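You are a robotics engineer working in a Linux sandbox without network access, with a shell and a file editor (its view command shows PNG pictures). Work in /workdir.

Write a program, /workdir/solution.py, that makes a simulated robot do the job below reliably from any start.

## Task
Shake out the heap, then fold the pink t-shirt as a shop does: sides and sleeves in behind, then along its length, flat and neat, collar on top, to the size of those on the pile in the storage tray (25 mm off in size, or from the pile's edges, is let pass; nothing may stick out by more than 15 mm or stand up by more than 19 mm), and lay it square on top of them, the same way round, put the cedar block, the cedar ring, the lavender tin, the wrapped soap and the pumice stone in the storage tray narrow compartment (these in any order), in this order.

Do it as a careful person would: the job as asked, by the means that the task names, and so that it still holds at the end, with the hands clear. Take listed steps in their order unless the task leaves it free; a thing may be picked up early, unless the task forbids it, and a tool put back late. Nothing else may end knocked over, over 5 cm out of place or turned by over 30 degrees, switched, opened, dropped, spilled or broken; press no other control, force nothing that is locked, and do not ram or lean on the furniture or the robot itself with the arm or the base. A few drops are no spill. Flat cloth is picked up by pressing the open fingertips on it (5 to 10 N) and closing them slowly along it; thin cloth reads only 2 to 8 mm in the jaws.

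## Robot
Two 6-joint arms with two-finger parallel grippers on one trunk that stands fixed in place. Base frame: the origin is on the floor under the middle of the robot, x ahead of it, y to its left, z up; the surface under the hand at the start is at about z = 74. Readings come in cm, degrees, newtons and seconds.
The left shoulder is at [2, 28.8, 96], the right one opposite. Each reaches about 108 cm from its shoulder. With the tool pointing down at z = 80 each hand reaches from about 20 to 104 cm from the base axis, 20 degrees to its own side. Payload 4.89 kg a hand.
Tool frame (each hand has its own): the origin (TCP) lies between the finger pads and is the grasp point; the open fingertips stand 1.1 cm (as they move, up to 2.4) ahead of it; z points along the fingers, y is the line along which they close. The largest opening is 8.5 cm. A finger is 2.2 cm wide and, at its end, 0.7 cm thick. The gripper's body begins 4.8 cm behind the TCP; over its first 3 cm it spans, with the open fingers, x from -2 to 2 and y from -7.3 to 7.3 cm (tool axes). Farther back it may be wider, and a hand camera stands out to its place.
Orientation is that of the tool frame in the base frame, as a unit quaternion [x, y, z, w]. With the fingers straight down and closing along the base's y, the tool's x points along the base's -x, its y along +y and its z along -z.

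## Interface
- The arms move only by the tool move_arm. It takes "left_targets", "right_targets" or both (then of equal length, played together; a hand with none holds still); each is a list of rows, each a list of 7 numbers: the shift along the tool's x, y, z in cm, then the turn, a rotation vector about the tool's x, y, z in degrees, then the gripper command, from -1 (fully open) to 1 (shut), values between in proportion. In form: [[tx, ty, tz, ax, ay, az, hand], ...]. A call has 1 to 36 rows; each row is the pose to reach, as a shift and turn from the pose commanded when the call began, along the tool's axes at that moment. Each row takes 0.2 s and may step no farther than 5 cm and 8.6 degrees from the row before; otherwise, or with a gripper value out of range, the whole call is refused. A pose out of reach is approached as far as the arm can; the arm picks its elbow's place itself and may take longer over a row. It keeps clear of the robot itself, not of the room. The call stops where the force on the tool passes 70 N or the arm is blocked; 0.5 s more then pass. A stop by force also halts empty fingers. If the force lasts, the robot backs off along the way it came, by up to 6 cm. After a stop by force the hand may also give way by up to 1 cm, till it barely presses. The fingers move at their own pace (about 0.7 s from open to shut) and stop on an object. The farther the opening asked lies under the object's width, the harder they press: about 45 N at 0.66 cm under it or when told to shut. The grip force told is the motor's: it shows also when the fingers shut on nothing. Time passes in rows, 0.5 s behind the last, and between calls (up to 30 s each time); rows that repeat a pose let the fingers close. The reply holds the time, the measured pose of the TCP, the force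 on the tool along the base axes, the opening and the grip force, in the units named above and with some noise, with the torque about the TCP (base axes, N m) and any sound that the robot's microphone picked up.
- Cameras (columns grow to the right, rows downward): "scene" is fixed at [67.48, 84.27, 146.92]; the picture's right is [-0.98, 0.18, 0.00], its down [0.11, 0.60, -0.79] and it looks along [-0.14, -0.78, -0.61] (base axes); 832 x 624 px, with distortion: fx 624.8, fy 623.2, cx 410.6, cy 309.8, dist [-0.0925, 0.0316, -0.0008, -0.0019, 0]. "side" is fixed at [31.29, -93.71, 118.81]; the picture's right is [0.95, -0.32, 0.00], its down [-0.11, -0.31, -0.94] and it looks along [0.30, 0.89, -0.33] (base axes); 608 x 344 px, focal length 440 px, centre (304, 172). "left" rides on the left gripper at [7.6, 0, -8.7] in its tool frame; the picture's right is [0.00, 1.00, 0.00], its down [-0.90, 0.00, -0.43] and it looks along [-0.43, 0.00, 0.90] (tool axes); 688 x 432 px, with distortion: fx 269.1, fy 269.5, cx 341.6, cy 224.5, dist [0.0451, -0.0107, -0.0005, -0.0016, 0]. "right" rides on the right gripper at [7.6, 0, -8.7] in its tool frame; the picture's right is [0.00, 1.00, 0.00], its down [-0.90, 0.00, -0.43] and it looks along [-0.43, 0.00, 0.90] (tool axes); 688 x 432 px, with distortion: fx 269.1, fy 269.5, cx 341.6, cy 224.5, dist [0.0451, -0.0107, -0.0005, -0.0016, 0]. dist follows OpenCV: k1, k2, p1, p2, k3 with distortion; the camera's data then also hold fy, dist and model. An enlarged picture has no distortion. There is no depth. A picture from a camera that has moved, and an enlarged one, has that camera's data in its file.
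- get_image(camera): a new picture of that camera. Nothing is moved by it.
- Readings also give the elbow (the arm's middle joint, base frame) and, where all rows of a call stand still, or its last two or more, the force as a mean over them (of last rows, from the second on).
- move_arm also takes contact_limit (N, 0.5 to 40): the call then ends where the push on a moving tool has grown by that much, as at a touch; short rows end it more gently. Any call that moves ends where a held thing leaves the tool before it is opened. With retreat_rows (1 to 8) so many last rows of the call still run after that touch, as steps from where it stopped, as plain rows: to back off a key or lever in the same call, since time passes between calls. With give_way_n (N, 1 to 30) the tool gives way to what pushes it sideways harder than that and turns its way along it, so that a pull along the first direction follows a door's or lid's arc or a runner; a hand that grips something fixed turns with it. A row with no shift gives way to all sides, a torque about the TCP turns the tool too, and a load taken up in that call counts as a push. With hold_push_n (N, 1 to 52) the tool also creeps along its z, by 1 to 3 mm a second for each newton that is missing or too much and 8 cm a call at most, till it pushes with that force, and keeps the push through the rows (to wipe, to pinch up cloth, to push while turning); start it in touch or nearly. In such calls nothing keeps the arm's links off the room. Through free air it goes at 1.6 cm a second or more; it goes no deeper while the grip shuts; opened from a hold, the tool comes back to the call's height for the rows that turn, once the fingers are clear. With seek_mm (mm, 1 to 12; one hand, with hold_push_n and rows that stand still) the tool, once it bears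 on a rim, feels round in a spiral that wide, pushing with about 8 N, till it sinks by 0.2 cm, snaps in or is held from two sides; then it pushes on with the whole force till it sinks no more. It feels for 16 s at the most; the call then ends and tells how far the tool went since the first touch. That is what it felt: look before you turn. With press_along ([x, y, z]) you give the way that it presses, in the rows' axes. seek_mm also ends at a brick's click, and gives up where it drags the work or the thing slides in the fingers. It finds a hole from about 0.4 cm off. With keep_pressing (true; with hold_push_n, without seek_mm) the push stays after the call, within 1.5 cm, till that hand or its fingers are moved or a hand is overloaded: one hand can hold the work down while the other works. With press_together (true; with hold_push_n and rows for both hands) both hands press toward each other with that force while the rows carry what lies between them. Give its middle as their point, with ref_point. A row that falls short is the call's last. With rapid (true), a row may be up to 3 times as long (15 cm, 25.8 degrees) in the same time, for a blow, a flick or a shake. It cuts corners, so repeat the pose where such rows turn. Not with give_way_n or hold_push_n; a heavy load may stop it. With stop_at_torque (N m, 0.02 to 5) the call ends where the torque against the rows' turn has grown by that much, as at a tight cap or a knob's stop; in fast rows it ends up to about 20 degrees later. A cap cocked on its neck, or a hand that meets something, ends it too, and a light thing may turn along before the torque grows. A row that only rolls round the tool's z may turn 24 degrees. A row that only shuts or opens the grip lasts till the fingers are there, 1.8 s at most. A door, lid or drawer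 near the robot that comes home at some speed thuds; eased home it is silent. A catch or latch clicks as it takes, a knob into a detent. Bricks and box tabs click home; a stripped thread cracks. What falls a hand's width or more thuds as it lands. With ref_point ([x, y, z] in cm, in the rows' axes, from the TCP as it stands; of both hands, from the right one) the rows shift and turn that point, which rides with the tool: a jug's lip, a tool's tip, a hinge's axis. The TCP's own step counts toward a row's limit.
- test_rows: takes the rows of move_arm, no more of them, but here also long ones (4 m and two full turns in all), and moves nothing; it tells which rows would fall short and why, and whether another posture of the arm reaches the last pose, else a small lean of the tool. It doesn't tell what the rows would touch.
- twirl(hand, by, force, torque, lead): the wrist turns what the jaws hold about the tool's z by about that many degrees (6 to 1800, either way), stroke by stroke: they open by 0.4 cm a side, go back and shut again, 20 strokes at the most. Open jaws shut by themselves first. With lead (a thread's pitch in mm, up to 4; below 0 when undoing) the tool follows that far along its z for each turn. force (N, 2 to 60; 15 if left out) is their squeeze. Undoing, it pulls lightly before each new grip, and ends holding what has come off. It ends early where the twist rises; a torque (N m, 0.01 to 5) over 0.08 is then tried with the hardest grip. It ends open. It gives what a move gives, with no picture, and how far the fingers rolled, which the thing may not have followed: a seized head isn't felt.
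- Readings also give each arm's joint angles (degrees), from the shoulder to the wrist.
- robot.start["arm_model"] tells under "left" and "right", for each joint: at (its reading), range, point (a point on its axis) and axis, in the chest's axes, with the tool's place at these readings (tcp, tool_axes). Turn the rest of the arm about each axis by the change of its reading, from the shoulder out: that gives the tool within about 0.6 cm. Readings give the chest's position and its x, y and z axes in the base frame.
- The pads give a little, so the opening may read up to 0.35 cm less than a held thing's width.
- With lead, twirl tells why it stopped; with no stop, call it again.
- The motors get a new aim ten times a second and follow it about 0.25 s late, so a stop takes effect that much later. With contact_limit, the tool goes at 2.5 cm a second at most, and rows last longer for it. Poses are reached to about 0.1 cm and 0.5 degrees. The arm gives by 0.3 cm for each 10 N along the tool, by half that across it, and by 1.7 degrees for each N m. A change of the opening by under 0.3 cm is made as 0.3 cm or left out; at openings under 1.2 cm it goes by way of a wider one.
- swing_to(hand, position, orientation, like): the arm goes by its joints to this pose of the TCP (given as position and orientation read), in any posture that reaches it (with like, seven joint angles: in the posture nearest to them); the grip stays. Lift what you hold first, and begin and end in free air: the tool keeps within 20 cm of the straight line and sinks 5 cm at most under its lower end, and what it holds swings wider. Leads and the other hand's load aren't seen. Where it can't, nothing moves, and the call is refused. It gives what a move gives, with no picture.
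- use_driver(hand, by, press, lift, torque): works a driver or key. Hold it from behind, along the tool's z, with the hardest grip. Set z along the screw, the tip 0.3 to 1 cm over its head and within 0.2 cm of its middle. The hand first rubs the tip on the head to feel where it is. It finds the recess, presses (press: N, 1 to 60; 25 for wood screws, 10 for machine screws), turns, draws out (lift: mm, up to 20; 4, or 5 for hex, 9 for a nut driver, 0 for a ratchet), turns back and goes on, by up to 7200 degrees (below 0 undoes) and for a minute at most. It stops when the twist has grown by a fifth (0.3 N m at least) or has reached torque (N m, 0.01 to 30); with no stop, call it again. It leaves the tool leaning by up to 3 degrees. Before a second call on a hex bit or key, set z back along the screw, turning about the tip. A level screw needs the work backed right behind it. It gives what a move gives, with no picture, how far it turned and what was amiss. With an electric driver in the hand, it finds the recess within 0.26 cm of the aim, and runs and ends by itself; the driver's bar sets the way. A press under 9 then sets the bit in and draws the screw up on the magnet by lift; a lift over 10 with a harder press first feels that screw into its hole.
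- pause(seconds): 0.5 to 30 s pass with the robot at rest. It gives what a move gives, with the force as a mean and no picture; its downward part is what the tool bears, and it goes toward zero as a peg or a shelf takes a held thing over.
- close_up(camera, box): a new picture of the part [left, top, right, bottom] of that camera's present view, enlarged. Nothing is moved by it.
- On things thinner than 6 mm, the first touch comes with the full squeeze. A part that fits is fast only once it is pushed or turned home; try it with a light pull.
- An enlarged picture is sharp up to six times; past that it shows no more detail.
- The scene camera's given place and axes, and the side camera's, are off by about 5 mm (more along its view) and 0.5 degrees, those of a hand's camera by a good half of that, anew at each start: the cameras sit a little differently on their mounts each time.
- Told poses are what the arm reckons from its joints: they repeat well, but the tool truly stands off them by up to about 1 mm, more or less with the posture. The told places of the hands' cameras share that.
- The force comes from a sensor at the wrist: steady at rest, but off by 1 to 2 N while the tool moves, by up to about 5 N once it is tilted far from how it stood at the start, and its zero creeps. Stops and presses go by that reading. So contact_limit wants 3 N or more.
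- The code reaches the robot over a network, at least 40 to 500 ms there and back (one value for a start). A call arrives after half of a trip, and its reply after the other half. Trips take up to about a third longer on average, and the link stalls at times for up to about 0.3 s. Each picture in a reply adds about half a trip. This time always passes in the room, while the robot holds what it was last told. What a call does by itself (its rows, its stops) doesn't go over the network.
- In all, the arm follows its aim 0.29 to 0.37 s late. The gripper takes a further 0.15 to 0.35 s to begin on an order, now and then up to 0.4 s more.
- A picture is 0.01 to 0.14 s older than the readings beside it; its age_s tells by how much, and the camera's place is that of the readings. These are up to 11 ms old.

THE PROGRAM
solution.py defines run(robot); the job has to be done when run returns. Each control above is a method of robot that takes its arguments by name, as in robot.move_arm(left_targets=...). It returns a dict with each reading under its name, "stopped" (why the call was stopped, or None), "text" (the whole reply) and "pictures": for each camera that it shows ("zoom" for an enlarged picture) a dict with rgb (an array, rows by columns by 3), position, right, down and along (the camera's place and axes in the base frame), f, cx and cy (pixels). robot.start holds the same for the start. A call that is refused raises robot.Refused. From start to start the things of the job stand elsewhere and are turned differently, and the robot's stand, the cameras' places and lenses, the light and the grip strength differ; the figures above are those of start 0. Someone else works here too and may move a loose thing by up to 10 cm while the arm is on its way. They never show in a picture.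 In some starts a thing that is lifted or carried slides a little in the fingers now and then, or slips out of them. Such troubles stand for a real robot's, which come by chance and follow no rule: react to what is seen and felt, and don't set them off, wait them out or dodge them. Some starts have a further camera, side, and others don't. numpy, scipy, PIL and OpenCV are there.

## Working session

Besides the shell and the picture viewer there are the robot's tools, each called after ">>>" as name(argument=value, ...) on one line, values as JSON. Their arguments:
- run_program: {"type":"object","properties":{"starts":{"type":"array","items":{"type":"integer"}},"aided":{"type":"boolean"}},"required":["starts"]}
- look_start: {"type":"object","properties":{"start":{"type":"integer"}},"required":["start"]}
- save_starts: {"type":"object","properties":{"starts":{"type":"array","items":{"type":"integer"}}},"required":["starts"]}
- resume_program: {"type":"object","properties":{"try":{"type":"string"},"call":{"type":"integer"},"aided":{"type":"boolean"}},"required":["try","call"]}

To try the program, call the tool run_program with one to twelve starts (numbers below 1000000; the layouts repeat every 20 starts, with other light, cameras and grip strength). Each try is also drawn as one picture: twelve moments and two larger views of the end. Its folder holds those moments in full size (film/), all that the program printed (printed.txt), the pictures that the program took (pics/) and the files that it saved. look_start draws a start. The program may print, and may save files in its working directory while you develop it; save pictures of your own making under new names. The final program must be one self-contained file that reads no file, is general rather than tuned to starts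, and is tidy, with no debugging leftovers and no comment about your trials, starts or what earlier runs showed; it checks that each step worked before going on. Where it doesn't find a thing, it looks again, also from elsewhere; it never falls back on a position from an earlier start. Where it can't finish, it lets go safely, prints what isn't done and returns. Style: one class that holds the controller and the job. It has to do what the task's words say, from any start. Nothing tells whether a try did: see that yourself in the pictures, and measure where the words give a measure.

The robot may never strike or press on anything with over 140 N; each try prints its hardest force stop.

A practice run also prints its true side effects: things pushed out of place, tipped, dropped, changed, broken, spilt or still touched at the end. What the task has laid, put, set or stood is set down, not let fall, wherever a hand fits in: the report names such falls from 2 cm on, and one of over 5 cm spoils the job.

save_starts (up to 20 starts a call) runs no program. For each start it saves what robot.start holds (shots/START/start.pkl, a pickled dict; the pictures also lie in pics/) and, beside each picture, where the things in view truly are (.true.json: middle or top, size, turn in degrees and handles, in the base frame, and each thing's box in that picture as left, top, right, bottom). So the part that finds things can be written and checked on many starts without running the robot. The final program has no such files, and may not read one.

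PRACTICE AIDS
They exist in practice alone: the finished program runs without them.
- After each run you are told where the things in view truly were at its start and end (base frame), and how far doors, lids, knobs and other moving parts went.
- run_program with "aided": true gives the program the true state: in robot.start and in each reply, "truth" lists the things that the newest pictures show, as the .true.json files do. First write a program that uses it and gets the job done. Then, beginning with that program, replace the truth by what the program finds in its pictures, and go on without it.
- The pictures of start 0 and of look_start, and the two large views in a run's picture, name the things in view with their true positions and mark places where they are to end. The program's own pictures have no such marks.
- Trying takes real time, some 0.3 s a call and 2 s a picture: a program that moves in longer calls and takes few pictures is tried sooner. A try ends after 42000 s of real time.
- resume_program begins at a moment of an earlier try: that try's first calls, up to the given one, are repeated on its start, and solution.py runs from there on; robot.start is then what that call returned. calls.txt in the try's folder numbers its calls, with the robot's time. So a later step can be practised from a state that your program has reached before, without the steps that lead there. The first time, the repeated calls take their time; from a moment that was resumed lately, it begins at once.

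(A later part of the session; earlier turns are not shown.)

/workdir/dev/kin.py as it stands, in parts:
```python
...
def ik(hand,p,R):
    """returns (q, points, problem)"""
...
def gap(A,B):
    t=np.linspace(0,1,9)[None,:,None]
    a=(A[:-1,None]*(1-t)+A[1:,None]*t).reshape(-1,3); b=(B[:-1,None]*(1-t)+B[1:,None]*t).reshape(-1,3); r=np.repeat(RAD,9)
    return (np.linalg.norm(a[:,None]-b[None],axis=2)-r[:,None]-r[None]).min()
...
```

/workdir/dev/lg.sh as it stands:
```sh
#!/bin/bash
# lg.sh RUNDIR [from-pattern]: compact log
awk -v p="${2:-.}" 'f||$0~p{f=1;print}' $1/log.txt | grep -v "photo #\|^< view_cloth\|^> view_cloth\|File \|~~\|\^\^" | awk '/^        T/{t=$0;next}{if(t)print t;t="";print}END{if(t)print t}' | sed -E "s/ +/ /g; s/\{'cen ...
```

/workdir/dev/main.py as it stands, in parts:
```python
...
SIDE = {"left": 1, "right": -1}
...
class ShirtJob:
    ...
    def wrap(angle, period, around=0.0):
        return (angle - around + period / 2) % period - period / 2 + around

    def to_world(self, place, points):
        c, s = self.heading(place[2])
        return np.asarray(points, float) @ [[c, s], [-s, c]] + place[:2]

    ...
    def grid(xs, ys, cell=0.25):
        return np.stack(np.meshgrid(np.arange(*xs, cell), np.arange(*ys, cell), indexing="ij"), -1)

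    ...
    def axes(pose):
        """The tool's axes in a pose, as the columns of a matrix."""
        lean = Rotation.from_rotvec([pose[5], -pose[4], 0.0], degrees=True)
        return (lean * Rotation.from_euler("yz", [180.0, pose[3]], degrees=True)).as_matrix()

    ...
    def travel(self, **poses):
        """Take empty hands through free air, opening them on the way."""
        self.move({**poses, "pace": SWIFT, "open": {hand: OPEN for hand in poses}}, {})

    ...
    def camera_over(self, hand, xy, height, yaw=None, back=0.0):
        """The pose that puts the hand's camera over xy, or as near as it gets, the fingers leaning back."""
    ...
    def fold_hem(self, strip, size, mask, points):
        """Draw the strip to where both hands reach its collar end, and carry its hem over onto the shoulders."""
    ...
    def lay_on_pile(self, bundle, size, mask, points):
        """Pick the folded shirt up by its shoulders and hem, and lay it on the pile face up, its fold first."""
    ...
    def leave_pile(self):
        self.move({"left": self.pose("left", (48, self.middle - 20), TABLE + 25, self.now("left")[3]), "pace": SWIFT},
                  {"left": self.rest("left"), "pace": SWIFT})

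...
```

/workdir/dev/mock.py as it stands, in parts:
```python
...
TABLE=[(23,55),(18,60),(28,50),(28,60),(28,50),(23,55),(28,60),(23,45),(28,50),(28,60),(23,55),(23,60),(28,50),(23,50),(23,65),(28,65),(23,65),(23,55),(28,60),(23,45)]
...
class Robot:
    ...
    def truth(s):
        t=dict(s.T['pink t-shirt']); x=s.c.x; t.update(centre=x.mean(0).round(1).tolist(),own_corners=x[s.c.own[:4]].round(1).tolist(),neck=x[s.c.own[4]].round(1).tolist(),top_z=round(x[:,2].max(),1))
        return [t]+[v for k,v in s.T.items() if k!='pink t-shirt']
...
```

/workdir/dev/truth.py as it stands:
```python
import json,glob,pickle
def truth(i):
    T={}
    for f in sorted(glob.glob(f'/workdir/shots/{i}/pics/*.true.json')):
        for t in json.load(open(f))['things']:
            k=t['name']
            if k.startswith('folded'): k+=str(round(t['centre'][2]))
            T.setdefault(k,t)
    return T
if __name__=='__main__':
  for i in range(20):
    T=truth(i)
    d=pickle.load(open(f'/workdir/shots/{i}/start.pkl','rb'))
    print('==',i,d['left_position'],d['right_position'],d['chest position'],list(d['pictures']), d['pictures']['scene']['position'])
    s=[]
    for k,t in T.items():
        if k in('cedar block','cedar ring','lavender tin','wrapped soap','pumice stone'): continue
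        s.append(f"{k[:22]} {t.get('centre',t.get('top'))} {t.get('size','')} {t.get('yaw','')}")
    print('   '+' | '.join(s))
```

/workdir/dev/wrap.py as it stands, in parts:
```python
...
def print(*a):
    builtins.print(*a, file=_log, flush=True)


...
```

```bash
cd /workdir; for s in 1 15; do echo == $s; grep -v "photo\|^        T" /tmp/mock$s/log.txt | sed -n '/> fold_hem/,/> smooth_collar/p' | cut -c1-220; done
```

```text
== 1
> fold_hem ([41.1 26.6 91.3] [65.8 30.5] <(352, 366)> <(352, 366, 2)>) 
> end_of ([41.1 26.6 91.3] <(31277, 2)> -1) 
< end_of ([41.8 -6.2 91.3] 11.7) 
> end_of ([41.1 26.6 91.3] <(31277, 2)> 1) 
< end_of ([40.1 57.9 91.3] 11.6) 
< fit_part ([39.1 -6.7 89.2] 0.081) 
> pinch ({left:[53.5 -4.1 74.2 1.3 -12.1 4.1] right:[30.1 -4.7 74.2 1.3 -0.1 4.1]} 5.0 0.5 {left:[53.4 -2.1 74.2 1.3 -12.2 10.3] right:[30.0 -2.7 74.2 1.3 -0.2 10.3]}) 
   21s c174.4 #77 n13   | l [53.5 -4.1 74.4 1.3 -12.1 4.1] e0.0 F[0.0 0.0 0.0] w5.0 g0 | r [30.1 -4.7 74.4 1.3 -0.1 4.1] e0.0 F[0.0 0.0 0.0] w5.0 g0 
   21s c181.7 #78 n14 {hold_push_n:9}  | l [53.2 -2.0 74.0 1.3 -12.2 10.3] e0.8 F[-4.1 -0.1 0.0] w0.5 g40 | r [30.0 -2.5 74.0 1.3 -0.2 10.3] e0.8 F[4.1 0.1 -0.0] w0.5 g40 
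   22s c188.0 #79 n29   | l [53.9 -4.0 88.5 1.3 -12.0 0.0] e0.0 F[-5.5 -0.1 0.0] w0.5 g40 | r [29.7 -4.5 88.5 1.3 -0.0 0.0] e0.0 F[5.5 0.1 -0.0] w0.5 g40 
< fit_part ([46.3 -34.2 92.7] 0.255) 
   23s c190.9 #81 n11   | l [55.7 13.8 76.0 1.3 -11.4 -25.0] e0.0 F[-5.5 -0.1 0.0] w0.5 g40 | r [31.5 13.2 76.0 1.3 0.6 -25.0] e0.0 F[5.5 0.1 -0.0] w0.5 g40 
> release ({left:1 right:-1} 3.0) 
   23s c192.8 #82 n7   | l [56.6 15.9 92.0 1.3 -11.4 -25.0] e0.0 F[0.0 0.0 0.0] w3.0 g0 | r [31.4 15.3 92.0 1.3 0.6 -25.0] e0.0 F[0.0 0.0 0.0] w3.0 g0 
> view_cloth () 
   23s c194.9 #83 n8   | l [48.0 44.7 116.8 -90.0 -0.0 -0.0] e0.0 F[0.0 0.0 0.0] w8.5 g0 | r [48.0 5.9 116.8 90.0 -0.0 0.0] e0.0 F[0.0 0.0 0.0] w8.5 g0 
< view_cloth (<(352, 366)> <(352, 366, 2)> {left:pic right:pic}) 
> measure_fold ([39.0 25.3 90.0] <(21406, 2)>) 
< measure_fold ([42.9 12.1 88.1] [41.5 34.1]) 
   widths [30.  32.3 32.8 34.3 33.8 34.8 35.8 36.8]
> find_tray () 
   23s c197.0 #86 n6   | r [43.2 -29.6 117.7 90.0 -0.0 -9.5] e0.0 F[0.0 0.0 0.0] w8.5 g0 
> measure_fold ([43.2 -37.3 -5.9] <(28159, 2)>) 
< measure_fold ([43.2 -37.3 -5.9] [38.4 29.4]) 
> lay_on_pile ([42.9 12.1 88.1] [41.5 34.1] <(352, 366)> <(352, 366, 2)>) 
> end_of ([42.9 12.1 88.1] <(21406, 2)> 1) 
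< end_of ([43.3 29.8 88.1] 15.5) 
   23s c199.5 #88 n9   | l [58.6 24.3 92.0 -1.9 -12.0 -0.0] e0.0 F[0.0 0.0 0.0] w8.5 g0 | r [27.7 25.4 92.0 -1.9 0.0 -0.0] e0.0 F[0.0 0.0 0.0] w8.5 g0 
> pinch ({left:[58.7 26.0 74.4 -1.9 -12.1 -4.6] right:[27.7 27.1 74.4 -1.9 -0.2 -4.6]} 8.0 0.8 {left:[58.6 22.5 74.4 -1.9 -12.4 -11.5] right:[27.6 23.6 74.4 -1.9 -0.4 -11.5]}) 
   23s c201.4 #89 n7   | l [58.7 26.0 73.7 -1.9 -12.1 -4.6] e0.0 F[0.0 0.0 0.0] w8.0 g0 | r [27.7 27.1 73.7 -1.9 -0.2 -4.6] e0.0 F[0.0 0.0 0.0] w8.0 g0 
   24s c208.7 #90 n14 {hold_push_n:9}  | l [58.4 22.3 74.0 -1.9 -12.4 -11.5] e1.0 F[-1.9 0.1 0.0] w0.5 g40 | r [27.6 23.4 74.0 -1.9 -0.4 -11.5] e1.0 F[1.9 -0.1 -0.0] w0.5 g40 
   24s c210.6 #91 n7   | l [58.7 26.0 73.7 -1.9 -12.1 -4.6] e0.0 F[0.0 0.0 0.0] w8.0 g0 | r [27.7 27.1 73.7 -1.9 -0.2 -4.6] e0.0 F[0.0 0.0 0.0] w8.0 g0 
   24s c217.9 #92 n14 {hold_push_n:9}  | l [58.4 22.3 74.0 -1.9 -12.4 -11.5] e1.0 F[-1.9 0.1 0.0] w0.5 g40 | r [27.6 23.4 74.0 -1.9 -0.4 -11.5] e1.0 F[1.9 -0.1 -0.0] w0.5 g40 
   24s c219.8 #93 n7   | l [58.7 26.0 73.7 -1.9 -12.1 -4.6] e0.0 F[0.0 0.0 0.0] w8.0 g0 | r [27.7 27.1 73.7 -1.9 -0.2 -4.6] e0.0 F[0.0 0.0 0.0] w8.0 g0 
   24s c227.1 #94 n14 {hold_push_n:9}  | l [58.4 22.3 74.0 -1.9 -12.4 -11.5] e1.0 F[-1.9 0.1 0.0] w0.5 g40 | r [27.6 23.4 74.0 -1.9 -0.4 -11.5] e1.0 F[1.9 -0.1 -0.0] w0.5 g40 
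   25s c231.4 #95 n19   | l [56.7 -3.6 113.6 3.9 -12.0 -0.0] e0.0 F[-3.1 -0.2 0.0] w0.5 g40 | r [25.2 -5.7 113.6 3.9 0.0 -0.0] e0.0 F[3.1 0.2 -0.0] w0.5 g40 
   26s c235.5 #96 n18   | l [24.2 -19.5 113.6 84.1 -21.5 -6.8] e0.0 F[-0.6 -4.8 -0.0] w0.5 g40 | r [20.9 -50.9 113.6 84.1 -4.8 31.1] e0.0 F[0.6 4.8 0.0] w0.5 g40 
   27s c239.2 #97 n16   | l [55.2 -22.7 80.4 84.1 -23.8 0.7] e0.0 F[-0.2 -2.4 -0.0] w0.5 g40 | r [52.0 -54.1 80.4 84.1 -24.9 2.6] e0.0 F[0.2 2.4 0.0] w0.5 g40 
   variant 0
> release ({left:1 right:-1} 4.0) 
   27s c240.7 #98 n5   | l [57.2 -22.7 92.0 84.1 -17.8 -3.9] e0.0 F[0.0 0.0 0.0] w4.0 g0 | r [54.1 -54.3 92.0 84.1 -24.9 2.6] e0.0 F[0.0 0.0 0.0] w4.0 g0 
> smooth_collar ([22.5 -35.2 174.1] 41.5 15.8 1.7) 
== 15
> fold_hem ([51.0 29.8 91.7] [66.8 30.0] <(352, 383)> <(352, 383, 2)>) 
> end_of ([51.0 29.8 91.7] <(31146, 2)> -1) 
< end_of ([51.8 -3.4 91.7] 11.5) 
> end_of ([51.0 29.8 91.7] <(31146, 2)> 1) 
< end_of ([50.0 60.8 91.7] 11.6) 
< fit_part ([49.3 -3.6 89.1] 0.066) 
> pinch ({left:[63.3 -1.3 74.2 1.7 -12.1 4.1] right:[40.2 -2.0 74.2 1.7 -0.1 4.1]} 5.0 0.5 {left:[63.2 0.7 74.2 1.7 -12.3 10.3] right:[40.1 0.0 74.2 1.7 -0.3 10.3]}) 
   23s c174.8 #77 n13   | l [63.3 -1.3 74.4 1.7 -12.1 4.1] e0.0 F[0.0 0.0 0.0] w5.0 g0 | r [40.2 -2.0 74.4 1.7 -0.1 4.1] e0.0 F[0.0 0.0 0.0] w5.0 g0 
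   23s c182.1 #78 n14 {hold_push_n:9}  | l [63.0 0.9 74.0 1.7 -12.3 10.3] e0.8 F[-0.8 -0.0 0.0] w0.5 g40 | r [40.1 0.2 74.0 1.7 -0.3 10.3] e0.8 F[0.8 0.0 -0.0] w0.5 g40 
   24s c188.2 #79 n28   | l [63.4 6.5 89.1 1.7 -12.0 0.0] e0.0 F[-2.2 -0.1 0.0] w0.5 g40 | r [39.6 5.8 89.1 1.7 0.0 -0.0] e0.0 F[2.2 0.1 -0.0] w0.5 g40 
< fit_part ([57.4 -26.7 103.5] 0.6) 
   25s c191.1 #81 n11   | l [54.2 21.1 76.0 1.7 -11.3 -25.0] e0.0 F[-2.2 -0.1 0.0] w0.5 g40 | r [30.4 20.4 76.0 1.7 0.7 -25.0] e0.0 F[2.2 0.1 -0.0] w0.5 g40 
> release ({left:1 right:-1} 3.0) 
   25s c192.8 #82 n6   | l [55.2 23.2 92.0 1.7 -11.3 -25.0] e0.0 F[0.0 0.0 0.0] w3.0 g0 | r [30.3 22.5 92.0 1.7 0.7 -25.0] e0.0 F[0.0 0.0 0.0] w3.0 g0 
> view_cloth () 
   25s c194.9 #83 n8   | l [58.0 47.6 116.8 -90.0 -0.0 -0.0] e0.0 F[0.0 0.0 0.0] w8.5 g0 | r [58.0 8.8 116.8 90.0 0.0 -0.0] e0.0 F[0.0 0.0 0.0] w8.5 g0 
< view_cloth (<(352, 383)> <(352, 383, 2)> {left:pic right:pic}) 
> measure_fold ([49.0 28.2 90.0] <(21607, 2)>) 
< measure_fold ([51.1 19.7 83.3] [41.7 38.2]) 
   widths [21.6 34.8 38.6 39.8 41.4 39.5 35.6 37.7]
> find_tray () 
   25s c197.0 #86 n6   | r [51.5 -27.6 117.7 90.0 0.0 -9.5] e0.0 F[0.0 0.0 0.0] w8.5 g0 
> measure_fold ([51.5 -35.2 1.8] <(28224, 2)>) 
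< measure_fold ([51.5 -35.2 2.0] [38.4 29.4]) 
> lay_on_pile ([51.1 19.7 83.3] [41.7 38.2] <(352, 383)> <(352, 383, 2)>) 
> end_of ([51.1 19.7 83.3] <(21607, 2)> 1) 
< end_of ([53.9 38.2 83.3] 15.6) 
   25s c199.7 #88 n10   | l [68.9 31.5 92.0 -6.7 -11.9 -0.0] e0.0 F[0.0 0.0 0.0] w8.5 g0 | r [37.8 35.1 92.0 -6.7 -0.0 -0.0] e0.0 F[0.0 0.0 0.0] w8.5 g0 
> pinch ({left:[69.1 33.1 74.4 -6.7 -12.5 -4.6] right:[38.0 36.8 74.4 -6.7 -0.5 -4.6]} 8.0 0.8 {left:[68.7 29.7 74.4 -6.7 -13.3 -11.4] right:[37.6 33.3 74.4 -6.7 -1.3 -11.4]}) 
   25s c201.6 #89 n7   | l [69.1 33.1 73.7 -6.7 -12.5 -4.6] e0.0 F[0.0 0.0 0.0] w8.0 g0 | r [38.0 36.8 73.7 -6.7 -0.5 -4.6] e0.0 F[0.0 0.0 0.0] w8.0 g0 
   26s c208.9 #90 n14 {hold_push_n:9}  | l [68.4 29.5 74.0 -6.7 -13.3 -11.4] e1.0 F[-0.0 0.0 0.0] w0.5 g40 | r [37.6 33.1 74.0 -6.7 -1.3 -11.4] e1.0 F[0.0 -0.0 -0.0] w0.5 g40 
   26s c210.8 #91 n7   | l [69.1 33.1 73.7 -6.7 -12.5 -4.6] e0.0 F[0.0 0.0 0.0] w8.0 g0 | r [38.0 36.8 73.7 -6.7 -0.5 -4.6] e0.0 F[0.0 0.0 0.0] w8.0 g0 
   26s c218.1 #92 n14 {hold_push_n:9}  | l [68.4 29.5 74.0 -6.7 -13.3 -11.4] e1.0 F[-0.0 0.0 0.0] w0.5 g40 | r [37.6 33.1 74.0 -6.7 -1.3 -11.4] e1.0 F[0.0 -0.0 -0.0] w0.5 g40 
   26s c220.0 #93 n7   | l [69.1 33.1 73.7 -6.7 -12.5 -4.6] e0.0 F[0.0 0.0 0.0] w8.0 g0 | r [38.0 36.8 73.7 -6.7 -0.5 -4.6] e0.0 F[0.0 0.0 0.0] w8.0 g0 
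   26s c227.3 #94 n14 {hold_push_n:9}  | l [68.4 29.5 74.0 -6.7 -13.3 -11.4] e1.0 F[-0.0 0.0 0.0] w0.5 g40 | r [37.6 33.1 74.0 -6.7 -1.3 -11.4] e1.0 F[0.0 -0.0 -0.0] w0.5 g40 
   27s c231.6 #95 n19   | l [64.7 2.5 114.7 -0.1 -10.6 -0.5] e0.0 F[-0.6 0.0 0.0] w0.5 g40 | r [32.8 2.6 114.7 -0.1 -0.0 -0.0] e0.0 F[0.6 -0.0 -0.0] w0.5 g40 
   28s c235.7 #96 n18   | l [30.1 -20.0 114.7 92.0 -11.4 -3.9] e0.0 F[0.0 -0.5 0.0] w0.5 g40 | r [31.2 -51.8 114.7 92.0 -3.8 4.7] e0.0 F[-0.0 0.5 -0.0] w0.5 g40 
   29s c239.4 #97 n16   | l [62.4 -18.8 80.4 92.0 -20.8 -3.3] e0.0 F[0.0 -0.1 -0.0] w0.5 g40 | r [63.5 -50.7 80.4 92.0 -25.0 -0.9] e0.0 F[-0.0 0.1 0.0] w0.5 g40 
   variant 1
   30s c243.7 #98 n19   | l [74.8 -18.4 90.4 92.0 15.4 0.5] e0.0 F[0.0 0.0 0.0] w6.0 g0 | r [75.9 -50.3 90.4 92.0 15.0 0.5] e0.0 F[0.0 0.0 0.0] w6.0 g0 
> smooth_collar ([30.7 -35.9 182.0] 41.7 16.6 1.3 -10) 
```

```bash
cd /workdir; sed -i 's/print(f"   {time.time()-_T0:.0f}s c{L\[.clock.\]:.1f} #{self.calls} n/print(f"   {time.time()-_T0:.0f}s c{L['"'"'clock'"'"']:.1f} #{self.robot.n if self.mock else self.calls} n/' dev/wrap.py; grep -n "c{L" dev/wrap.py | cut -c1-200; dev/lg.sh runs/013_start7 "> fold_hem" | head -60; cat dev/main.py dev/wrap.py dev/x6.py > solution.py; for s in 1 15; do (timeout 500 python3 dev/mock.py $s > /tmp/m$s.txt 2>&1 &) ; done; sleep 45; for s in 1 15; do echo == $s; cat /tmp/m$s.txt; grep -E "#(5[5-9]|6[0-9]|70) n" /tmp/mock$s/log.txt | cut -c1-200; done
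```

```text
42:        print(f"   {time.time()-_T0:.0f}s c{L['clock']:.1f} #{self.robot.n if self.mock else self.calls} n{len(next(iter(tracks.values())))} {fmt(options) if options else ''} {(L['stopped'] or '')[
> fold_hem ([45.6 7.6 -90.4] [68.8 28.8] <(352, 379)> <(352, 379, 2)>) 
> end_of ([45.6 7.6 -90.4] <(30845, 2)> -1) 
< end_of ([45.8 42.0 -90.4] 11.3) 
> end_of ([45.6 7.6 -90.4] <(30845, 2)> 1) 
< end_of ([45.5 -24.9 -90.4] 11.1) 
> fit_part (<(352, 379)> <(352, 379, 2)> ((64.2 -12.0) (65.1 -9.3) (66.7 -7.5) (65.4 -4.0) (65.1 0.000) (65.4 4.0) (66.7 7.5) (65.1 9.3) (64.2 12.0)) 1 (65.1 0.000) (45.5 -25.2 -90.4) 7.5 16) 
< fit_part ([45.6 40.1 -90.5] 0.114) 
> pinch ({left:[57.1 40.1 74.2 -0.4 -12.0 -4.1] right:[34.5 40.3 74.2 -0.4 -0.0 -4.1]} 5.0 0.5 {left:[57.1 38.1 74.2 -0.4 -12.1 -10.3] right:[34.5 38.3 74.2 -0.4 -0.1 -10.3]}) 
 1112s c179.2 #35 n13 | l [57.3 39.9 74.3 -0.5 -12.1 -4.5] F[-0.2 0.2 -0.8] w5.04 g0 | r [34.2 40.3 74.5 -0.3 0.1 -4.0] F[-0.1 0.6 1.3] w5.0 g0 
 T ([38.2 40.9 75.4] [51.5 40.2 76.1] [45.1 -12.4 75.9] [50.2 -12.7 74.5] [44.7 -25.3 74.2]) top_z: 77.5, lies_open: 0.55}
 1402s c187.5 #36 n14 {hold_push_n:9} | l [57.0 38.1 74.3 -0.3 -11.9 -9.8] e0.5 F[-0.7 2.9 9.3] w0.72 g14 | r [34.5 38.3 74.2 -0.3 -0.1 -10.0] e0.6 F[-1.2 2.1 8.9] w0.52 g8 
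 T ([37.3 39.8 76.4] [51.2 40.1 76.5] [45.1 -12.4 75.9] [50.2 -12.7 74.5] [44.8 -25.3 74.2]) top_z: 77.5, lies_open: 0.54}
 1550s c192.7 #37 n22 | l [57.1 -0.4 92.2 -0.5 -12.0 -0.4] F[-0.3 0.7 -0.7] w0.65 g11 | r [34.0 -0.3 92.1 -0.3 -0.1 -0.2] F[-0.3 0.7 0.5] w0.43 g4 
 T ([37.3 -0.6 94.7] [50.5 -0.3 94.4] [45.1 -12.4 75.9] [50.2 -12.7 74.5] [44.8 -25.3 74.2]) top_z: 94.7, lies_open: 0.33}
> fit_part (<(352, 379)> <(352, 379, 2)> ((64.2 -12.0) (65.1 -9.3) (66.7 -7.5) (65.4 -4.0) (65.1 0.000) (65.4 4.0) (66.7 7.5) (65.1 9.3) (64.2 12.0)) 1 (65.1 0.000) (45.0 -25.0 -90.4) 7.5 16) 
< fit_part ([45.5 40.3 -90.9] 0.172) 
 1661s c196.0 #41 n11 | l [56.6 -16.8 76.0 -0.2 -10.8 24.1] F[-1.2 1.0 0.2] w0.65 g11 | r [33.3 -16.7 76.1 -0.2 0.1 24.6] F[0.5 1.2 0.7] w0.49 g5 
 T ([36.6 -17.7 78.3] [50.2 -18.0 77.8] [44.5 -13.1 75.6] [50.2 -13.0 74.5] [44.8 -25.3 74.2]) top_z: 78.3, lies_open: 0.3}
> release ({left:1 right:-1} 3.0) 
 1787s c199.0 #44 n7 | l [57.6 -18.9 92.0 -0.2 -2.0 16.0] F[-0.3 -0.4 0.3] w3.04 g0 | r [33.2 -19.0 92.0 -0.2 -0.1 25.0] F[0.0 0.6 -0.5] w2.95 g0 
 T ([36.8 -19.5 75.5] [50.0 -20.3 74.8] [44.5 -13.2 75.6] [50.2 -13.2 74.5] [44.6 -25.5 74.2]) top_z: 78.5, lies_open: 0.3}
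 1796s c201.3 #45 n8 | l [54.1 27.7 116.7 -90.2 0.1 -0.2] F[0.2 -0.6 -0.2] w8.51 g0 | r [54.0 -11.1 116.8 89.8 0.2 -0.1] F[0.1 0.6 0.3] w8.51 g0 
> measure_fold ([45.0 8.2 -90.0] <(16373, 2)>) 
< measure_fold ([45.2 -8.5 -90.6] [36.5 29.2]) 
 widths [29.3 29.3 29.5 29.5 29.5 29.8 29.3 29.5 29.3 29.3 29.3 28.8 29.3 29. ]
 1812s c203.6 #50 n5 | l [48.0 53.2 116.0 -90.1 -0.0 -0.2] F[0.3 -0.4 -0.4] w8.51 g0 
 1815s c204.9 #51 n3 | r [45.1 -10.0 106.7 90.4 -0.0 -9.5] F[0.5 0.3 1.3] w8.51 g0 
 1824s c206.6 #54 n3 | r [45.2 4.1 106.7 89.9 -0.1 -9.5] F[0.1 0.6 0.6] w8.51 g0 
> find_tray () 
 1836s c209.2 #57 n8 | r [46.9 -47.0 117.7 89.9 -0.2 -9.4] F[-0.3 1.6 0.9] w8.51 g0 
> measure_fold ([47.1 -54.6 -0.7] <(23610, 2)>) 
< measure_fold ([47.1 -54.6 -0.9] [35.8 27.2]) 
> lay_on_pile ([45.2 -8.5 -90.6] [36.5 29.2] <(352, 379)> <(352, 379, 2)>) 
> end_of ([45.2 -8.5 -90.6] <(16373, 2)> 1) 
< end_of ([44.9 -24.9 -90.6] 11.6) 
 1848s c212.6 #59 n12 | l [33.5 -24.8 98.7 -0.6 -3.3 -3.4] F[0.8 -0.3 -0.2] w8.51 g0 | r [56.7 -25.1 99.0 -0.7 -11.7 0.1] F[0.2 0.3 1.2] w8.51 g0 
> pinch ({left:[33.4 -21.5 74.4 -0.6 -0.2 1.8] right:[56.5 -21.8 74.4 -0.6 -12.0 4.6]} 8.0 0.8 {left:[33.4 -18.0 74.4 -0.6 3.1 9.8] right:[56.6 -18.3 74.4 -0.6 -11.9 11.5]}) 
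 1944s c214.9 #60 n8 | l [33.4 -21.5 73.7 -0.3 -0.3 1.8] F[0.1 -0.5 1.1] w8.05 g0 | r [56.5 -21.8 73.8 -0.8 -12.1 4.6] F[0.4 0.7 1.8] w8.05 g0 
 T ([36.8 -19.6 75.3] [50.1 -20.3 74.8] [44.5 -13.2 75.6] [50.2 -13.2 74.5] [44.6 -25.5 74.2]) top_z: 77.8, lies_open: 0.3}
 2195s c219.4 #61 n14 {hold_push_n:9} | l [33.5 -18.2 74.6 -0.7 3.4 9.5] F[0.7 -3.0 7.6] w0.88 g33 | r [56.5 -18.2 74.8 -0.3 -11.7 11.4] F[0.4 -0.7 10.5] w1.04 g28 
 T ([36.8 -17.6 76.4] [50.0 -18.7 76.6] [44.5 -13.1 75.7] [50.0 -13.0 74.5] [45.1 -20.9 74.6]) top_z: 78.0, lies_open: 0.26}
 2479s c227.1 #62 n35 | l [29.1 -42.4 109.3 -90.4 -21.1 -20.7] F[1.1 0.1 -3.0] w0.79 g32 | r [28.6 -66.1 109.5 -90.9 0.2 -0.0] F[1.1 2.2 0.3] w0.92 g26 
 T ([30.6 -44.9 111.0] [29.1 -59.0 110.3] [31.0 -53.7 101.8] [28.2 -57.0 100.4] [27.0 -53.8 109.6]) top_z: 112.6, lies_open: 0.06}
 2640s c231.4 #65 n16 | l [56.5 -43.1 80.5 -91.4 -1.8 -25.0] F[0.4 -1.3 0.7] w0.79 g31 | r [56.1 -66.7 80.4 -91.1 -24.8 0.2] F[-0.7 1.4 1.9] w0.95 g25 
 T ([57.4 -45.5 82.6] [56.7 -59.7 81.3] [49.0 -54.4 78.9] [48.0 -57.5 80.3] [54.2 -54.6 81.5]) top_z: 83.7, lies_open: 0.24}
> release ({left:1 right:-1} 4.0) 
 2747s c234.2 #68 n6 | l [56.7 -41.0 91.9 -91.1 -0.3 -25.6] F[1.7 0.1 -1.1] w4.0 g0 | r [58.1 -66.8 92.0 -91.1 -24.8 0.2] F[0.6 0.8 0.3] w4.03 g0 
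 T ([59.4 -46.6 78.9] [58.5 -59.7 79.6] [49.0 -54.4 78.9] [48.0 -57.5 80.4] [56.7 -54.7 80.6]) top_z: 83.9, lies_open: 0.26}
 2779s c237.7 #69 n13 | l [48.3 53.2 115.8 -90.4 -0.1 -0.2] F[0.6 -0.3 -0.6] w4.0 g0 
 T ([59.4 -46.6 78.9] [58.5 -59.7 79.6] [49.0 -54.4 78.9] [48.0 -57.5 80.4] [56.7 -54.7 80.6]) top_z: 83.8, lies_open: 0.26}
 2787s c241.3 #70 n14 | r [47.1 -56.0 106.7 90.2 0.0 -9.4] F[0.6 0.6 0.2] w8.48 g0 
 2795s c243.0 #73 n3 | r [47.1 -42.0 106.8 89.8 0.1 -9.7] F[-0.3 0.3 1.1] w8.48 g0 
== 1
   !! call 61 row 7: arms gap 2.7
   !! call 62 row 0: arms gap 1.2
   !! call 63 row 4: arms gap 3.0
   !! call 64 row 0: arms gap 2.4
   !! call 65 row 4: arms gap 3.0
   !! call 66 row 0: arms gap 2.5
   !! call 67 row 4: arms gap 3.0
   !! call 69 row 12: arms gap 2.5
   !! call 70 row 0: arms gap 1.4
shirt True
layout 1 clock 280 real 36
time 279.99999999999994
   22s c181.7 #55 n14 {hold_push_n:9}  | l [53.2 -2.0 74.0 1.3 -12.2 10.3] e0.8 F[-4.1 -0.1 0.0] w0.5 g40 | r [30.0 -2.5 74.0 1.3 -0.2 10.3] e0.8 F[4.1 0.1 -0.0] w0.5 g40 
   23s c188.0 #56 n29   | l [53.9 -4.0 88.5 1.3 -12.0 0.0] e0.0 F[-5.5 -0.1 0.0] w0.5 g40 | r [29.7 -4.5 88.5 1.3 -0.0 0.0] e0.0 F[5.5 0.1 -0.0] w0.5 g40 
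   24s c190.9 #57 n11   | l [55.7 13.8 76.0 1.3 -11.4 -25.0] e0.0 F[-5.5 -0.1 0.0] w0.5 g40 | r [31.5 13.2 76.0 1.3 0.6 -25.0] e0.0 F[5.5 0.1 -0.0] w0.5 g40 
   24s c192.8 #58 n7   | l [56.6 15.9 92.0 1.3 -11.4 -25.0] e0.0 F[0.0 0.0 0.0] w3.0 g0 | r [31.4 15.3 92.0 1.3 0.6 -25.0] e0.0 F[0.0 0.0 0.0] w3.0 g0 
   24s c194.9 #59 n8   | l [48.0 44.7 116.8 -90.0 -0.0 -0.0] e0.0 F[0.0 0.0 0.0] w8.5 g0 | r [48.0 5.9 116.8 90.0 -0.0 0.0] e0.0 F[0.0 0.0 0.0] w8.5 g0 
   24s c197.0 #60 n6   | r [43.2 -29.6 117.7 90.0 -0.0 -9.5] e0.0 F[0.0 0.0 0.0] w8.5 g0 
   25s c199.5 #61 n9   | l [58.6 24.3 92.0 -1.9 -12.0 -0.0] e0.0 F[0.0 0.0 0.0] w8.5 g0 | r [27.7 25.4 92.0 -1.9 0.0 -0.0] e0.0 F[0.0 0.0 0.0] w8.5 g0 
   25s c201.4 #62 n7   | l [58.7 26.0 73.7 -1.9 -12.1 -4.6] e0.0 F[0.0 0.0 0.0] w8.0 g0 | r [27.7 27.1 73.7 -1.9 -0.2 -4.6] e0.0 F[0.0 0.0 0.0] w8.0 g0 
   25s c208.7 #63 n14 {hold_push_n:9}  | l [58.4 22.3 74.0 -1.9 -12.4 -11.5] e1.0 F[-1.9 0.1 0.0] w0.5 g40 | r [27.6 23.4 74.0 -1.9 -0.4 -11.5] e1.0 F[1.9 -0.1 -0.0] w0.5 g40 
   25s c210.6 #64 n7   | l [58.7 26.0 73.7 -1.9 -12.1 -4.6] e0.0 F[0.0 0.0 0.0] w8.0 g0 | r [27.7 27.1 73.7 -1.9 -0.2 -4.6] e0.0 F[0.0 0.0 0.0] w8.0 g0 
   25s c217.9 #65 n14 {hold_push_n:9}  | l [58.4 22.3 74.0 -1.9 -12.4 -11.5] e1.0 F[-1.9 0.1 0.0] w0.5 g40 | r [27.6 23.4 74.0 -1.9 -0.4 -11.5] e1.0 F[1.9 -0.1 -0.0] w0.5 g40 
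   25s c219.8 #66 n7   | l [58.7 26.0 73.7 -1.9 -12.1 -4.6] e0.0 F[0.0 0.0 0.0] w8.0 g0 | r [27.7 27.1 73.7 -1.9 -0.2 -4.6] e0.0 F[0.0 0.0 0.0] w8.0 g0 
   25s c227.1 #67 n14 {hold_push_n:9}  | l [58.4 22.3 74.0 -1.9 -12.4 -11.5] e1.0 F[-1.9 0.1 0.0] w0.5 g40 | r [27.6 23.4 74.0 -1.9 -0.4 -11.5] e1.0 F[1.9 -0.1 -0.0] w0.5 g40 
   27s c231.4 #68 n19   | l [56.7 -3.6 113.6 3.9 -12.0 -0.0] e0.0 F[-3.1 -0.2 0.0] w0.5 g40 | r [25.2 -5.7 113.6 3.9 0.0 -0.0] e0.0 F[3.1 0.2 -0.0] w0.5 g40 
   27s c235.5 #69 n18   | l [24.2 -19.5 113.6 84.1 -21.5 -6.8] e0.0 F[-0.6 -4.8 -0.0] w0.5 g40 | r [20.9 -50.9 113.6 84.1 -4.8 31.1] e0.0 F[0.6 4.8 0.0] w0.5 g40 
   28s c239.2 #70 n16   | l [55.2 -22.7 80.4 84.1 -23.8 0.7] e0.0 F[-0.2 -2.4 -0.0] w0.5 g40 | r [52.0 -54.1 80.4 84.1 -24.9 2.6] e0.0 F[0.2 2.4 0.0] w0.5 g40 
== 15
   !! call 57 row 10: arms gap 3.0
   !! call 58 row 0: arms gap 3.0
   !! call 61 row 8: arms gap 0.6
   !! call 62 row 0: arms gap 1.6
   !! call 68 row 10: arms gap 2.7
shirt True
layout 15 clock 277 real 31
time 277.09999999999985
   21s c182.1 #55 n14 {hold_push_n:9}  | l [63.0 0.9 74.0 1.7 -12.3 10.3] e0.8 F[-0.8 -0.0 0.0] w0.5 g40 | r [40.1 0.2 74.0 1.7 -0.3 10.3] e0.8 F[0.8 0.0 -0.0] w0.5 g40 
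   22s c188.2 #56 n28   | l [63.4 6.5 89.1 1.7 -12.0 0.0] e0.0 F[-2.2 -0.1 0.0] w0.5 g40 | r [39.6 5.8 89.1 1.7 0.0 -0.0] e0.0 F[2.2 0.1 -0.0] w0.5 g40 
   23s c191.1 #57 n11   | l [54.2 21.1 76.0 1.7 -11.3 -25.0] e0.0 F[-2.2 -0.1 0.0] w0.5 g40 | r [30.4 20.4 76.0 1.7 0.7 -25.0] e0.0 F[2.2 0.1 -0.0] w0.5 g40 
   23s c192.8 #58 n6   | l [55.2 23.2 92.0 1.7 -11.3 -25.0] e0.0 F[0.0 0.0 0.0] w3.0 g0 | r [30.3 22.5 92.0 1.7 0.7 -25.0] e0.0 F[0.0 0.0 0.0] w3.0 g0 
   23s c194.9 #59 n8   | l [58.0 47.6 116.8 -90.0 -0.0 -0.0] e0.0 F[0.0 0.0 0.0] w8.5 g0 | r [58.0 8.8 116.8 90.0 0.0 -0.0] e0.0 F[0.0 0.0 0.0] w8.5 g0 
   23s c197.0 #60 n6   | r [51.5 -27.6 117.7 90.0 0.0 -9.5] e0.0 F[0.0 0.0 0.0] w8.5 g0 
   23s c199.7 #61 n10   | l [68.9 31.5 92.0 -6.7 -11.9 -0.0] e0.0 F[0.0 0.0 0.0] w8.5 g0 | r [37.8 35.1 92.0 -6.7 -0.0 -0.0] e0.0 F[0.0 0.0 0.0] w8.5 g0 
   23s c201.6 #62 n7   | l [69.1 33.1 73.7 -6.7 -12.5 -4.6] e0.0 F[0.0 0.0 0.0] w8.0 g0 | r [38.0 36.8 73.7 -6.7 -0.5 -4.6] e0.0 F[0.0 0.0 0.0] w8.0 g0 
   23s c208.9 #63 n14 {hold_push_n:9}  | l [68.4 29.5 74.0 -6.7 -13.3 -11.4] e1.0 F[-0.0 0.0 0.0] w0.5 g40 | r [37.6 33.1 74.0 -6.7 -1.3 -11.4] e1.0 F[0.0 -0.0 -0.0] w0.5 g40 
   23s c210.8 #64 n7   | l [69.1 33.1 73.7 -6.7 -12.5 -4.6] e0.0 F[0.0 0.0 0.0] w8.0 g0 | r [38.0 36.8 73.7 -6.7 -0.5 -4.6] e0.0 F[0.0 0.0 0.0] w8.0 g0 
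   24s c218.1 #65 n14 {hold_push_n:9}  | l [68.4 29.5 74.0 -6.7 -13.3 -11.4] e1.0 F[-0.0 0.0 0.0] w0.5 g40 | r [37.6 33.1 74.0 -6.7 -1.3 -11.4] e1.0 F[0.0 -0.0 -0.0] w0.5 g40 
   24s c220.0 #66 n7   | l [69.1 33.1 73.7 -6.7 -12.5 -4.6] e0.0 F[0.0 0.0 0.0] w8.0 g0 | r [38.0 36.8 73.7 -6.7 -0.5 -4.6] e0.0 F[0.0 0.0 0.0] w8.0 g0 
   24s c227.3 #67 n14 {hold_push_n:9}  | l [68.4 29.5 74.0 -6.7 -13.3 -11.4] e1.0 F[-0.0 0.0 0.0] w0.5 g40 | r [37.6 33.1 74.0 -6.7 -1.3 -11.4] e1.0 F[0.0 -0.0 -0.0] w0.5 g40 
   25s c231.6 #68 n19   | l [64.7 2.5 114.7 -0.1 -10.6 -0.5] e0.0 F[-0.6 0.0 0.0] w0.5 g40 | r [32.8 2.6 114.7 -0.1 -0.0 -0.0] e0.0 F[0.6 -0.0 -0.0] w0.5 g40 
   26s c235.7 #69 n18   | l [30.1 -20.0 114.7 92.0 -11.4 -3.9] e0.0 F[0.0 -0.5 0.0] w0.5 g40 | r [31.2 -51.8 114.7 92.0 -3.8 4.7] e0.0 F[-0.0 0.5 -0.0] w0.5 g40 
   26s c239.4 #70 n16   | l [62.4 -18.8 80.4 92.0 -20.8 -3.3] e0.0 F[0.0 -0.1 -0.0] w0.5 g40 | r [63.5 -50.7 80.4 92.0 -25.0 -0.9] e0.0 F[-0.0 0.1 0.0] w0.5 g40 
```

```bash
cd /workdir; cat > dev/dry.py <<'E'
"""kinematic dry run of fold_hem, lay_on_pile for all layouts with nominal geometry"""
import sys; sys.path.insert(0,'/workdir/dev')
import numpy as np, cv2, main, traceback
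from kin import ik,gap
from truth import truth
from mock import TABLE as TT
from scipy.spatial.transform import Rotation as Rot
class Dry(main.ShirtJob):
    def __init__(s,i):
        s.P={}; s.opening={'left':8.5,'right':8.5}; s.holding=set(); s.near,s.left_edge=TT[i]; s.far=s.near+80
        T=truth(i); t=T['storage tray']; p=T['folded pink t-shirt77']
        s.tray=np.array([*t['centre'][:2],s.wrap(t['yaw'],90)]); s.pile=np.array([*p['centre'][:2],s.wrap(p['yaw'],90)]); s.pile_size=np.array([35.8,27.2]); s.tub=None
        s.P={h:s.camera_over(h,(s.near+30,s.middle+27*main.SIDE[h]),54) for h in main.SIDE}; s.readings={'stopped':None}; s.out=[]
    def now(s,h): return s.P[h].copy()
    def width(s,h): return max(1.0,s.opening[h])
    def photo(s,h): return None
    def cloth_in(s,*a): return None,None
    def send(s,tracks,options):
        name=[f.name for f in traceback.extract_stack() if f.name not in('send','move','<module>','travel')][-1]
        worst=(99,''); bad=''; lean=0
        for k in range(len(next(iter(tracks.values())))):
            for h in tracks: s.P[h]=tracks[h][k,:6]; s.opening[h]=tracks[h][k,6]
            S={}
            for h,p in s.P.items():
                R=s.axes(p); q,S[h],b=ik(h,p[:3]-2.5*R[:,2],R); bad=bad or (b and h+b); lean=max(lean,abs(np.degrees(np.arcsin(R[2,0 if 0 else 0]))))
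            if all(v is not None for v in S.values()):
                g=gap(S['left'],S['right'])
                if g<worst[0]: worst=(g,f"l{s.P['left'].round().astype(int)} r{s.P['right'].round().astype(int)}")
        s.out.append((name,worst,bad,lean))
    def shape(s,place,poly):
        pts=s.grid((s.near-8,s.far),(s.tray_edge-14,s.left_edge+8)); m=np.zeros(pts.shape[:2],'u1')
        W=(s.to_world(place,poly)-pts[0,0])/.25; cv2.fillPoly(m,[W[:,::-1].round().astype('i4')],1); return m>0,pts
def poly(L,W):
    half=[(-L/2,W/2),(L/2-3.2,W/2),(L/2-1.6,9.3),(L/2,7.5),(L/2-1.3,4),(L/2-1.6,0)]
    return np.array(half+[(a,-b) for a,b in half[-2::-1]])
for i in map(int,sys.argv[1:]) if len(sys.argv)>1 else range(20):
    J=Dry(i); strip=np.array([J.near+22.0,J.middle+1.5,90.]); size=np.array([68.8,28.8])
    J.fold_hem(strip,size,*J.shape(strip,poly(*size)))
    tip=J.P['left'][1]+8.2
    J.travel(**{h:J.camera_over(h,(J.near+30,J.middle+27*main.SIDE[h]),54) for h in main.SIDE}); J.travel(right=J.camera_over('right',J.pile[:2]+[0,2],56,back=9.5))
    b=np.array([strip[0],tip-18.25,90.]); size=np.array([36.5,29.2])
    J.lay_on_pile(b,size,*J.shape(b,poly(*size))); J.leave_pile()
    print(i,TT[i],'pile',J.pile.round(),'tip %.0f crease-tray %.1f'%(tip,tip-36.5-J.tray_edge),'side lean %.0f'%max(o[3] for o in J.out if o[0] in('lay_on_pile','smooth_collar')))
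    for n,(g,w),bad,_ in J.out:
        if g<4 or bad: print('     ',n,'%.1f'%g,w,bad)
E
python3 dev/dry.py
```

```text
Traceback (most recent call last):
  File "/workdir/dev/dry.py", line 40, in <module>
    J.travel(**{h:J.camera_over(h,(J.near+30,J.middle+27*main.SIDE[h]),54) for h in main.SIDE}); J.travel(right=J.camera_over('right',J.pile[:2]+[0,2],56,back=9.5))
    ~~~~~~~~^^^^^^^^^^^^^^^^^^^^^^^^^^^^^^^^^^^^^^^^^^^^^^^^^^^^^^^^^^^^^^^^^^^^^^^^^^^^^^^^^^^
  File "/workdir/dev/main.py", line 208, in travel
    self.move({**poses, "pace": SWIFT, "open": {hand: OPEN for hand in poses}}, {})
    ~~~~~~~~~^^^^^^^^^^^^^^^^^^^^^^^^^^^^^^^^^^^^^^^^^^^^^^^^^^^^^^^^^^^^^^^^^^^^^^
  File "/workdir/dev/main.py", line 177, in move
    self.send({hand: np.array(track)[chunk] for hand, track in tracks.items()}, options)
    ~~~~~~~~~^^^^^^^^^^^^^^^^^^^^^^^^^^^^^^^^^^^^^^^^^^^^^^^^^^^^^^^^^^^^^^^^^^^^^^^^^^^
  File "/workdir/dev/dry.py", line 19, in send
    name=[f.name for f in traceback.extract_stack() if f.name not in('send','move','<module>','travel')][-1]
         ~~~~~~~~~~~~~~~~~~~~~~~~~~~~~~~~~~~~~~~~~~~~~~~~~~~~~~~~~~~~~~~~~~~~~~~~~~~~~~~~~~~~~~~~~~~~~~~^^^^
IndexError: list index out of range
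```

```bash
cd /workdir; sed -i "s/name=\[f.name for f in traceback.extract_stack() if f.name not in('send','move','<module>','travel')\]\[-1\]/name=[f.name for f in traceback.extract_stack() if f.name not in('send','move','travel')][-1]/" dev/dry.py; python3 dev/dry.py
```

```text
0 (23, 55) pile [ 47. -45.  -2.] tip 32 crease-tray 13.4 side lean 13
      release 2.9 l[ 58  24  88   0 -12 -25] r[ 33  24  88   0   0 -25] 
1 (18, 60) pile [ 43. -37.  -6.] tip 27 crease-tray -0.1 side lean 23
      release 2.6 l[ 53  19  84   0 -12 -25] r[ 28  19  84   0   0 -25] 
2 (28, 50) pile [ 53. -51.   1.] tip 37 crease-tray 25.8 side lean 24
      release 2.6 l[ 63  29  92   0 -12 -25] r[ 38  29  92   0   2 -21] 
3 (28, 60) pile [ 53. -40.   2.] tip 37 crease-tray 13.4 side lean 12
      release 2.6 l[ 63  29  92   0 -12 -25] r[ 38  29  92   0   2 -21] 
4 (28, 50) pile [ 53. -50.   0.] tip 37 crease-tray 24.8 side lean 23
      release 2.6 l[ 63  29  92   0 -12 -25] r[ 38  29  92   0   2 -21] 
5 (23, 55) pile [ 48. -44.   1.] tip 32 crease-tray 13.9 side lean 12
      release 2.9 l[ 58  24  88   0 -12 -25] r[ 33  24  88   0   0 -25] 
6 (28, 60) pile [ 54. -38.  -6.] tip 37 crease-tray 11.0 side lean 12
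      release 2.6 l[ 63  29  92   0 -12 -25] r[ 38  29  92   0   2 -21] 
7 (23, 45) pile [ 47. -55.  -1.] tip 32 crease-tray 23.7 side lean 26
      release 2.9 l[ 58  24  88   0 -12 -25] r[ 33  24  88   0   0 -25] 
      smooth_collar 3.8 l[ 51 -43  85  89  29  -4] r[ 50 -66  85  89  30  -1] 
8 (28, 50) pile [ 52. -50.  -1.] tip 37 crease-tray 23.7 side lean 23
      release 2.6 l[ 63  29  92   0 -12 -25] r[ 38  29  92   0   2 -21] 
9 (28, 60) pile [ 53. -39.   2.] tip 37 crease-tray 12.7 side lean 12
      release 2.6 l[ 63  29  92   0 -12 -25] r[ 38  29  92   0   2 -21] 
10 (23, 55) pile [ 48. -45.   2.] tip 32 crease-tray 14.5 side lean 13
      release 2.9 l[ 58  24  88   0 -12 -25] r[ 33  24  88   0   0 -25] 
11 (23, 60) pile [ 46. -40.   1.] tip 32 crease-tray 9.4 side lean 12
      release 2.9 l[ 58  24  88   0 -12 -25] r[ 33  24  88   0   0 -25] 
12 (28, 50) pile [ 53. -48.  -2.] tip 37 crease-tray 21.4 side lean 20
      release 2.6 l[ 63  29  92   0 -12 -25] r[ 38  29  92   0   2 -21] 
13 (23, 50) pile [ 47. -49.   4.] tip 32 crease-tray 17.2 side lean 15
      release 2.9 l[ 58  24  88   0 -12 -25] r[ 33  24  88   0   0 -25] 
      smooth_collar 3.8 l[ 50 -37  86  94  31   2] r[ 51 -60  86  94  30   2] 
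14 (23, 65) pile [ 47. -35.  -1.] tip 32 crease-tray 4.4 side lean 12
      release 2.9 l[ 58  24  88   0 -12 -25] r[ 33  24  88   0   0 -25] 
15 (28, 65) pile [ 52. -35.   2.] tip 37 crease-tray 9.0 side lean 12
      release 2.6 l[ 63  29  92   0 -12 -25] r[ 38  29  92   0   2 -21] 
16 (23, 65) pile [ 48. -35.   3.] tip 32 crease-tray 4.3 side lean 12
      release 2.9 l[ 58  24  88   0 -12 -25] r[ 33  24  88   0   0 -25] 
17 (23, 55) pile [ 47. -45.   3.] tip 32 crease-tray 14.0 side lean 12
      release 2.9 l[ 58  24  88   0 -12 -25] r[ 33  24  88   0   0 -25] 
18 (28, 60) pile [ 52. -37.   3.] tip 37 crease-tray 10.3 side lean 12
      release 2.6 l[ 63  29  92   0 -12 -25] r[ 38  29  92   0   2 -21] 
19 (23, 45) pile [ 47. -52.   2.] tip 32 crease-tray 21.1 side lean 19
      release 2.9 l[ 58  24  88   0 -12 -25] r[ 33  24  88   0   0 -25] 
      smooth_collar 3.1 l[ 50 -40  85  92  30   1] r[ 51 -63  85  92  30   1] 
```

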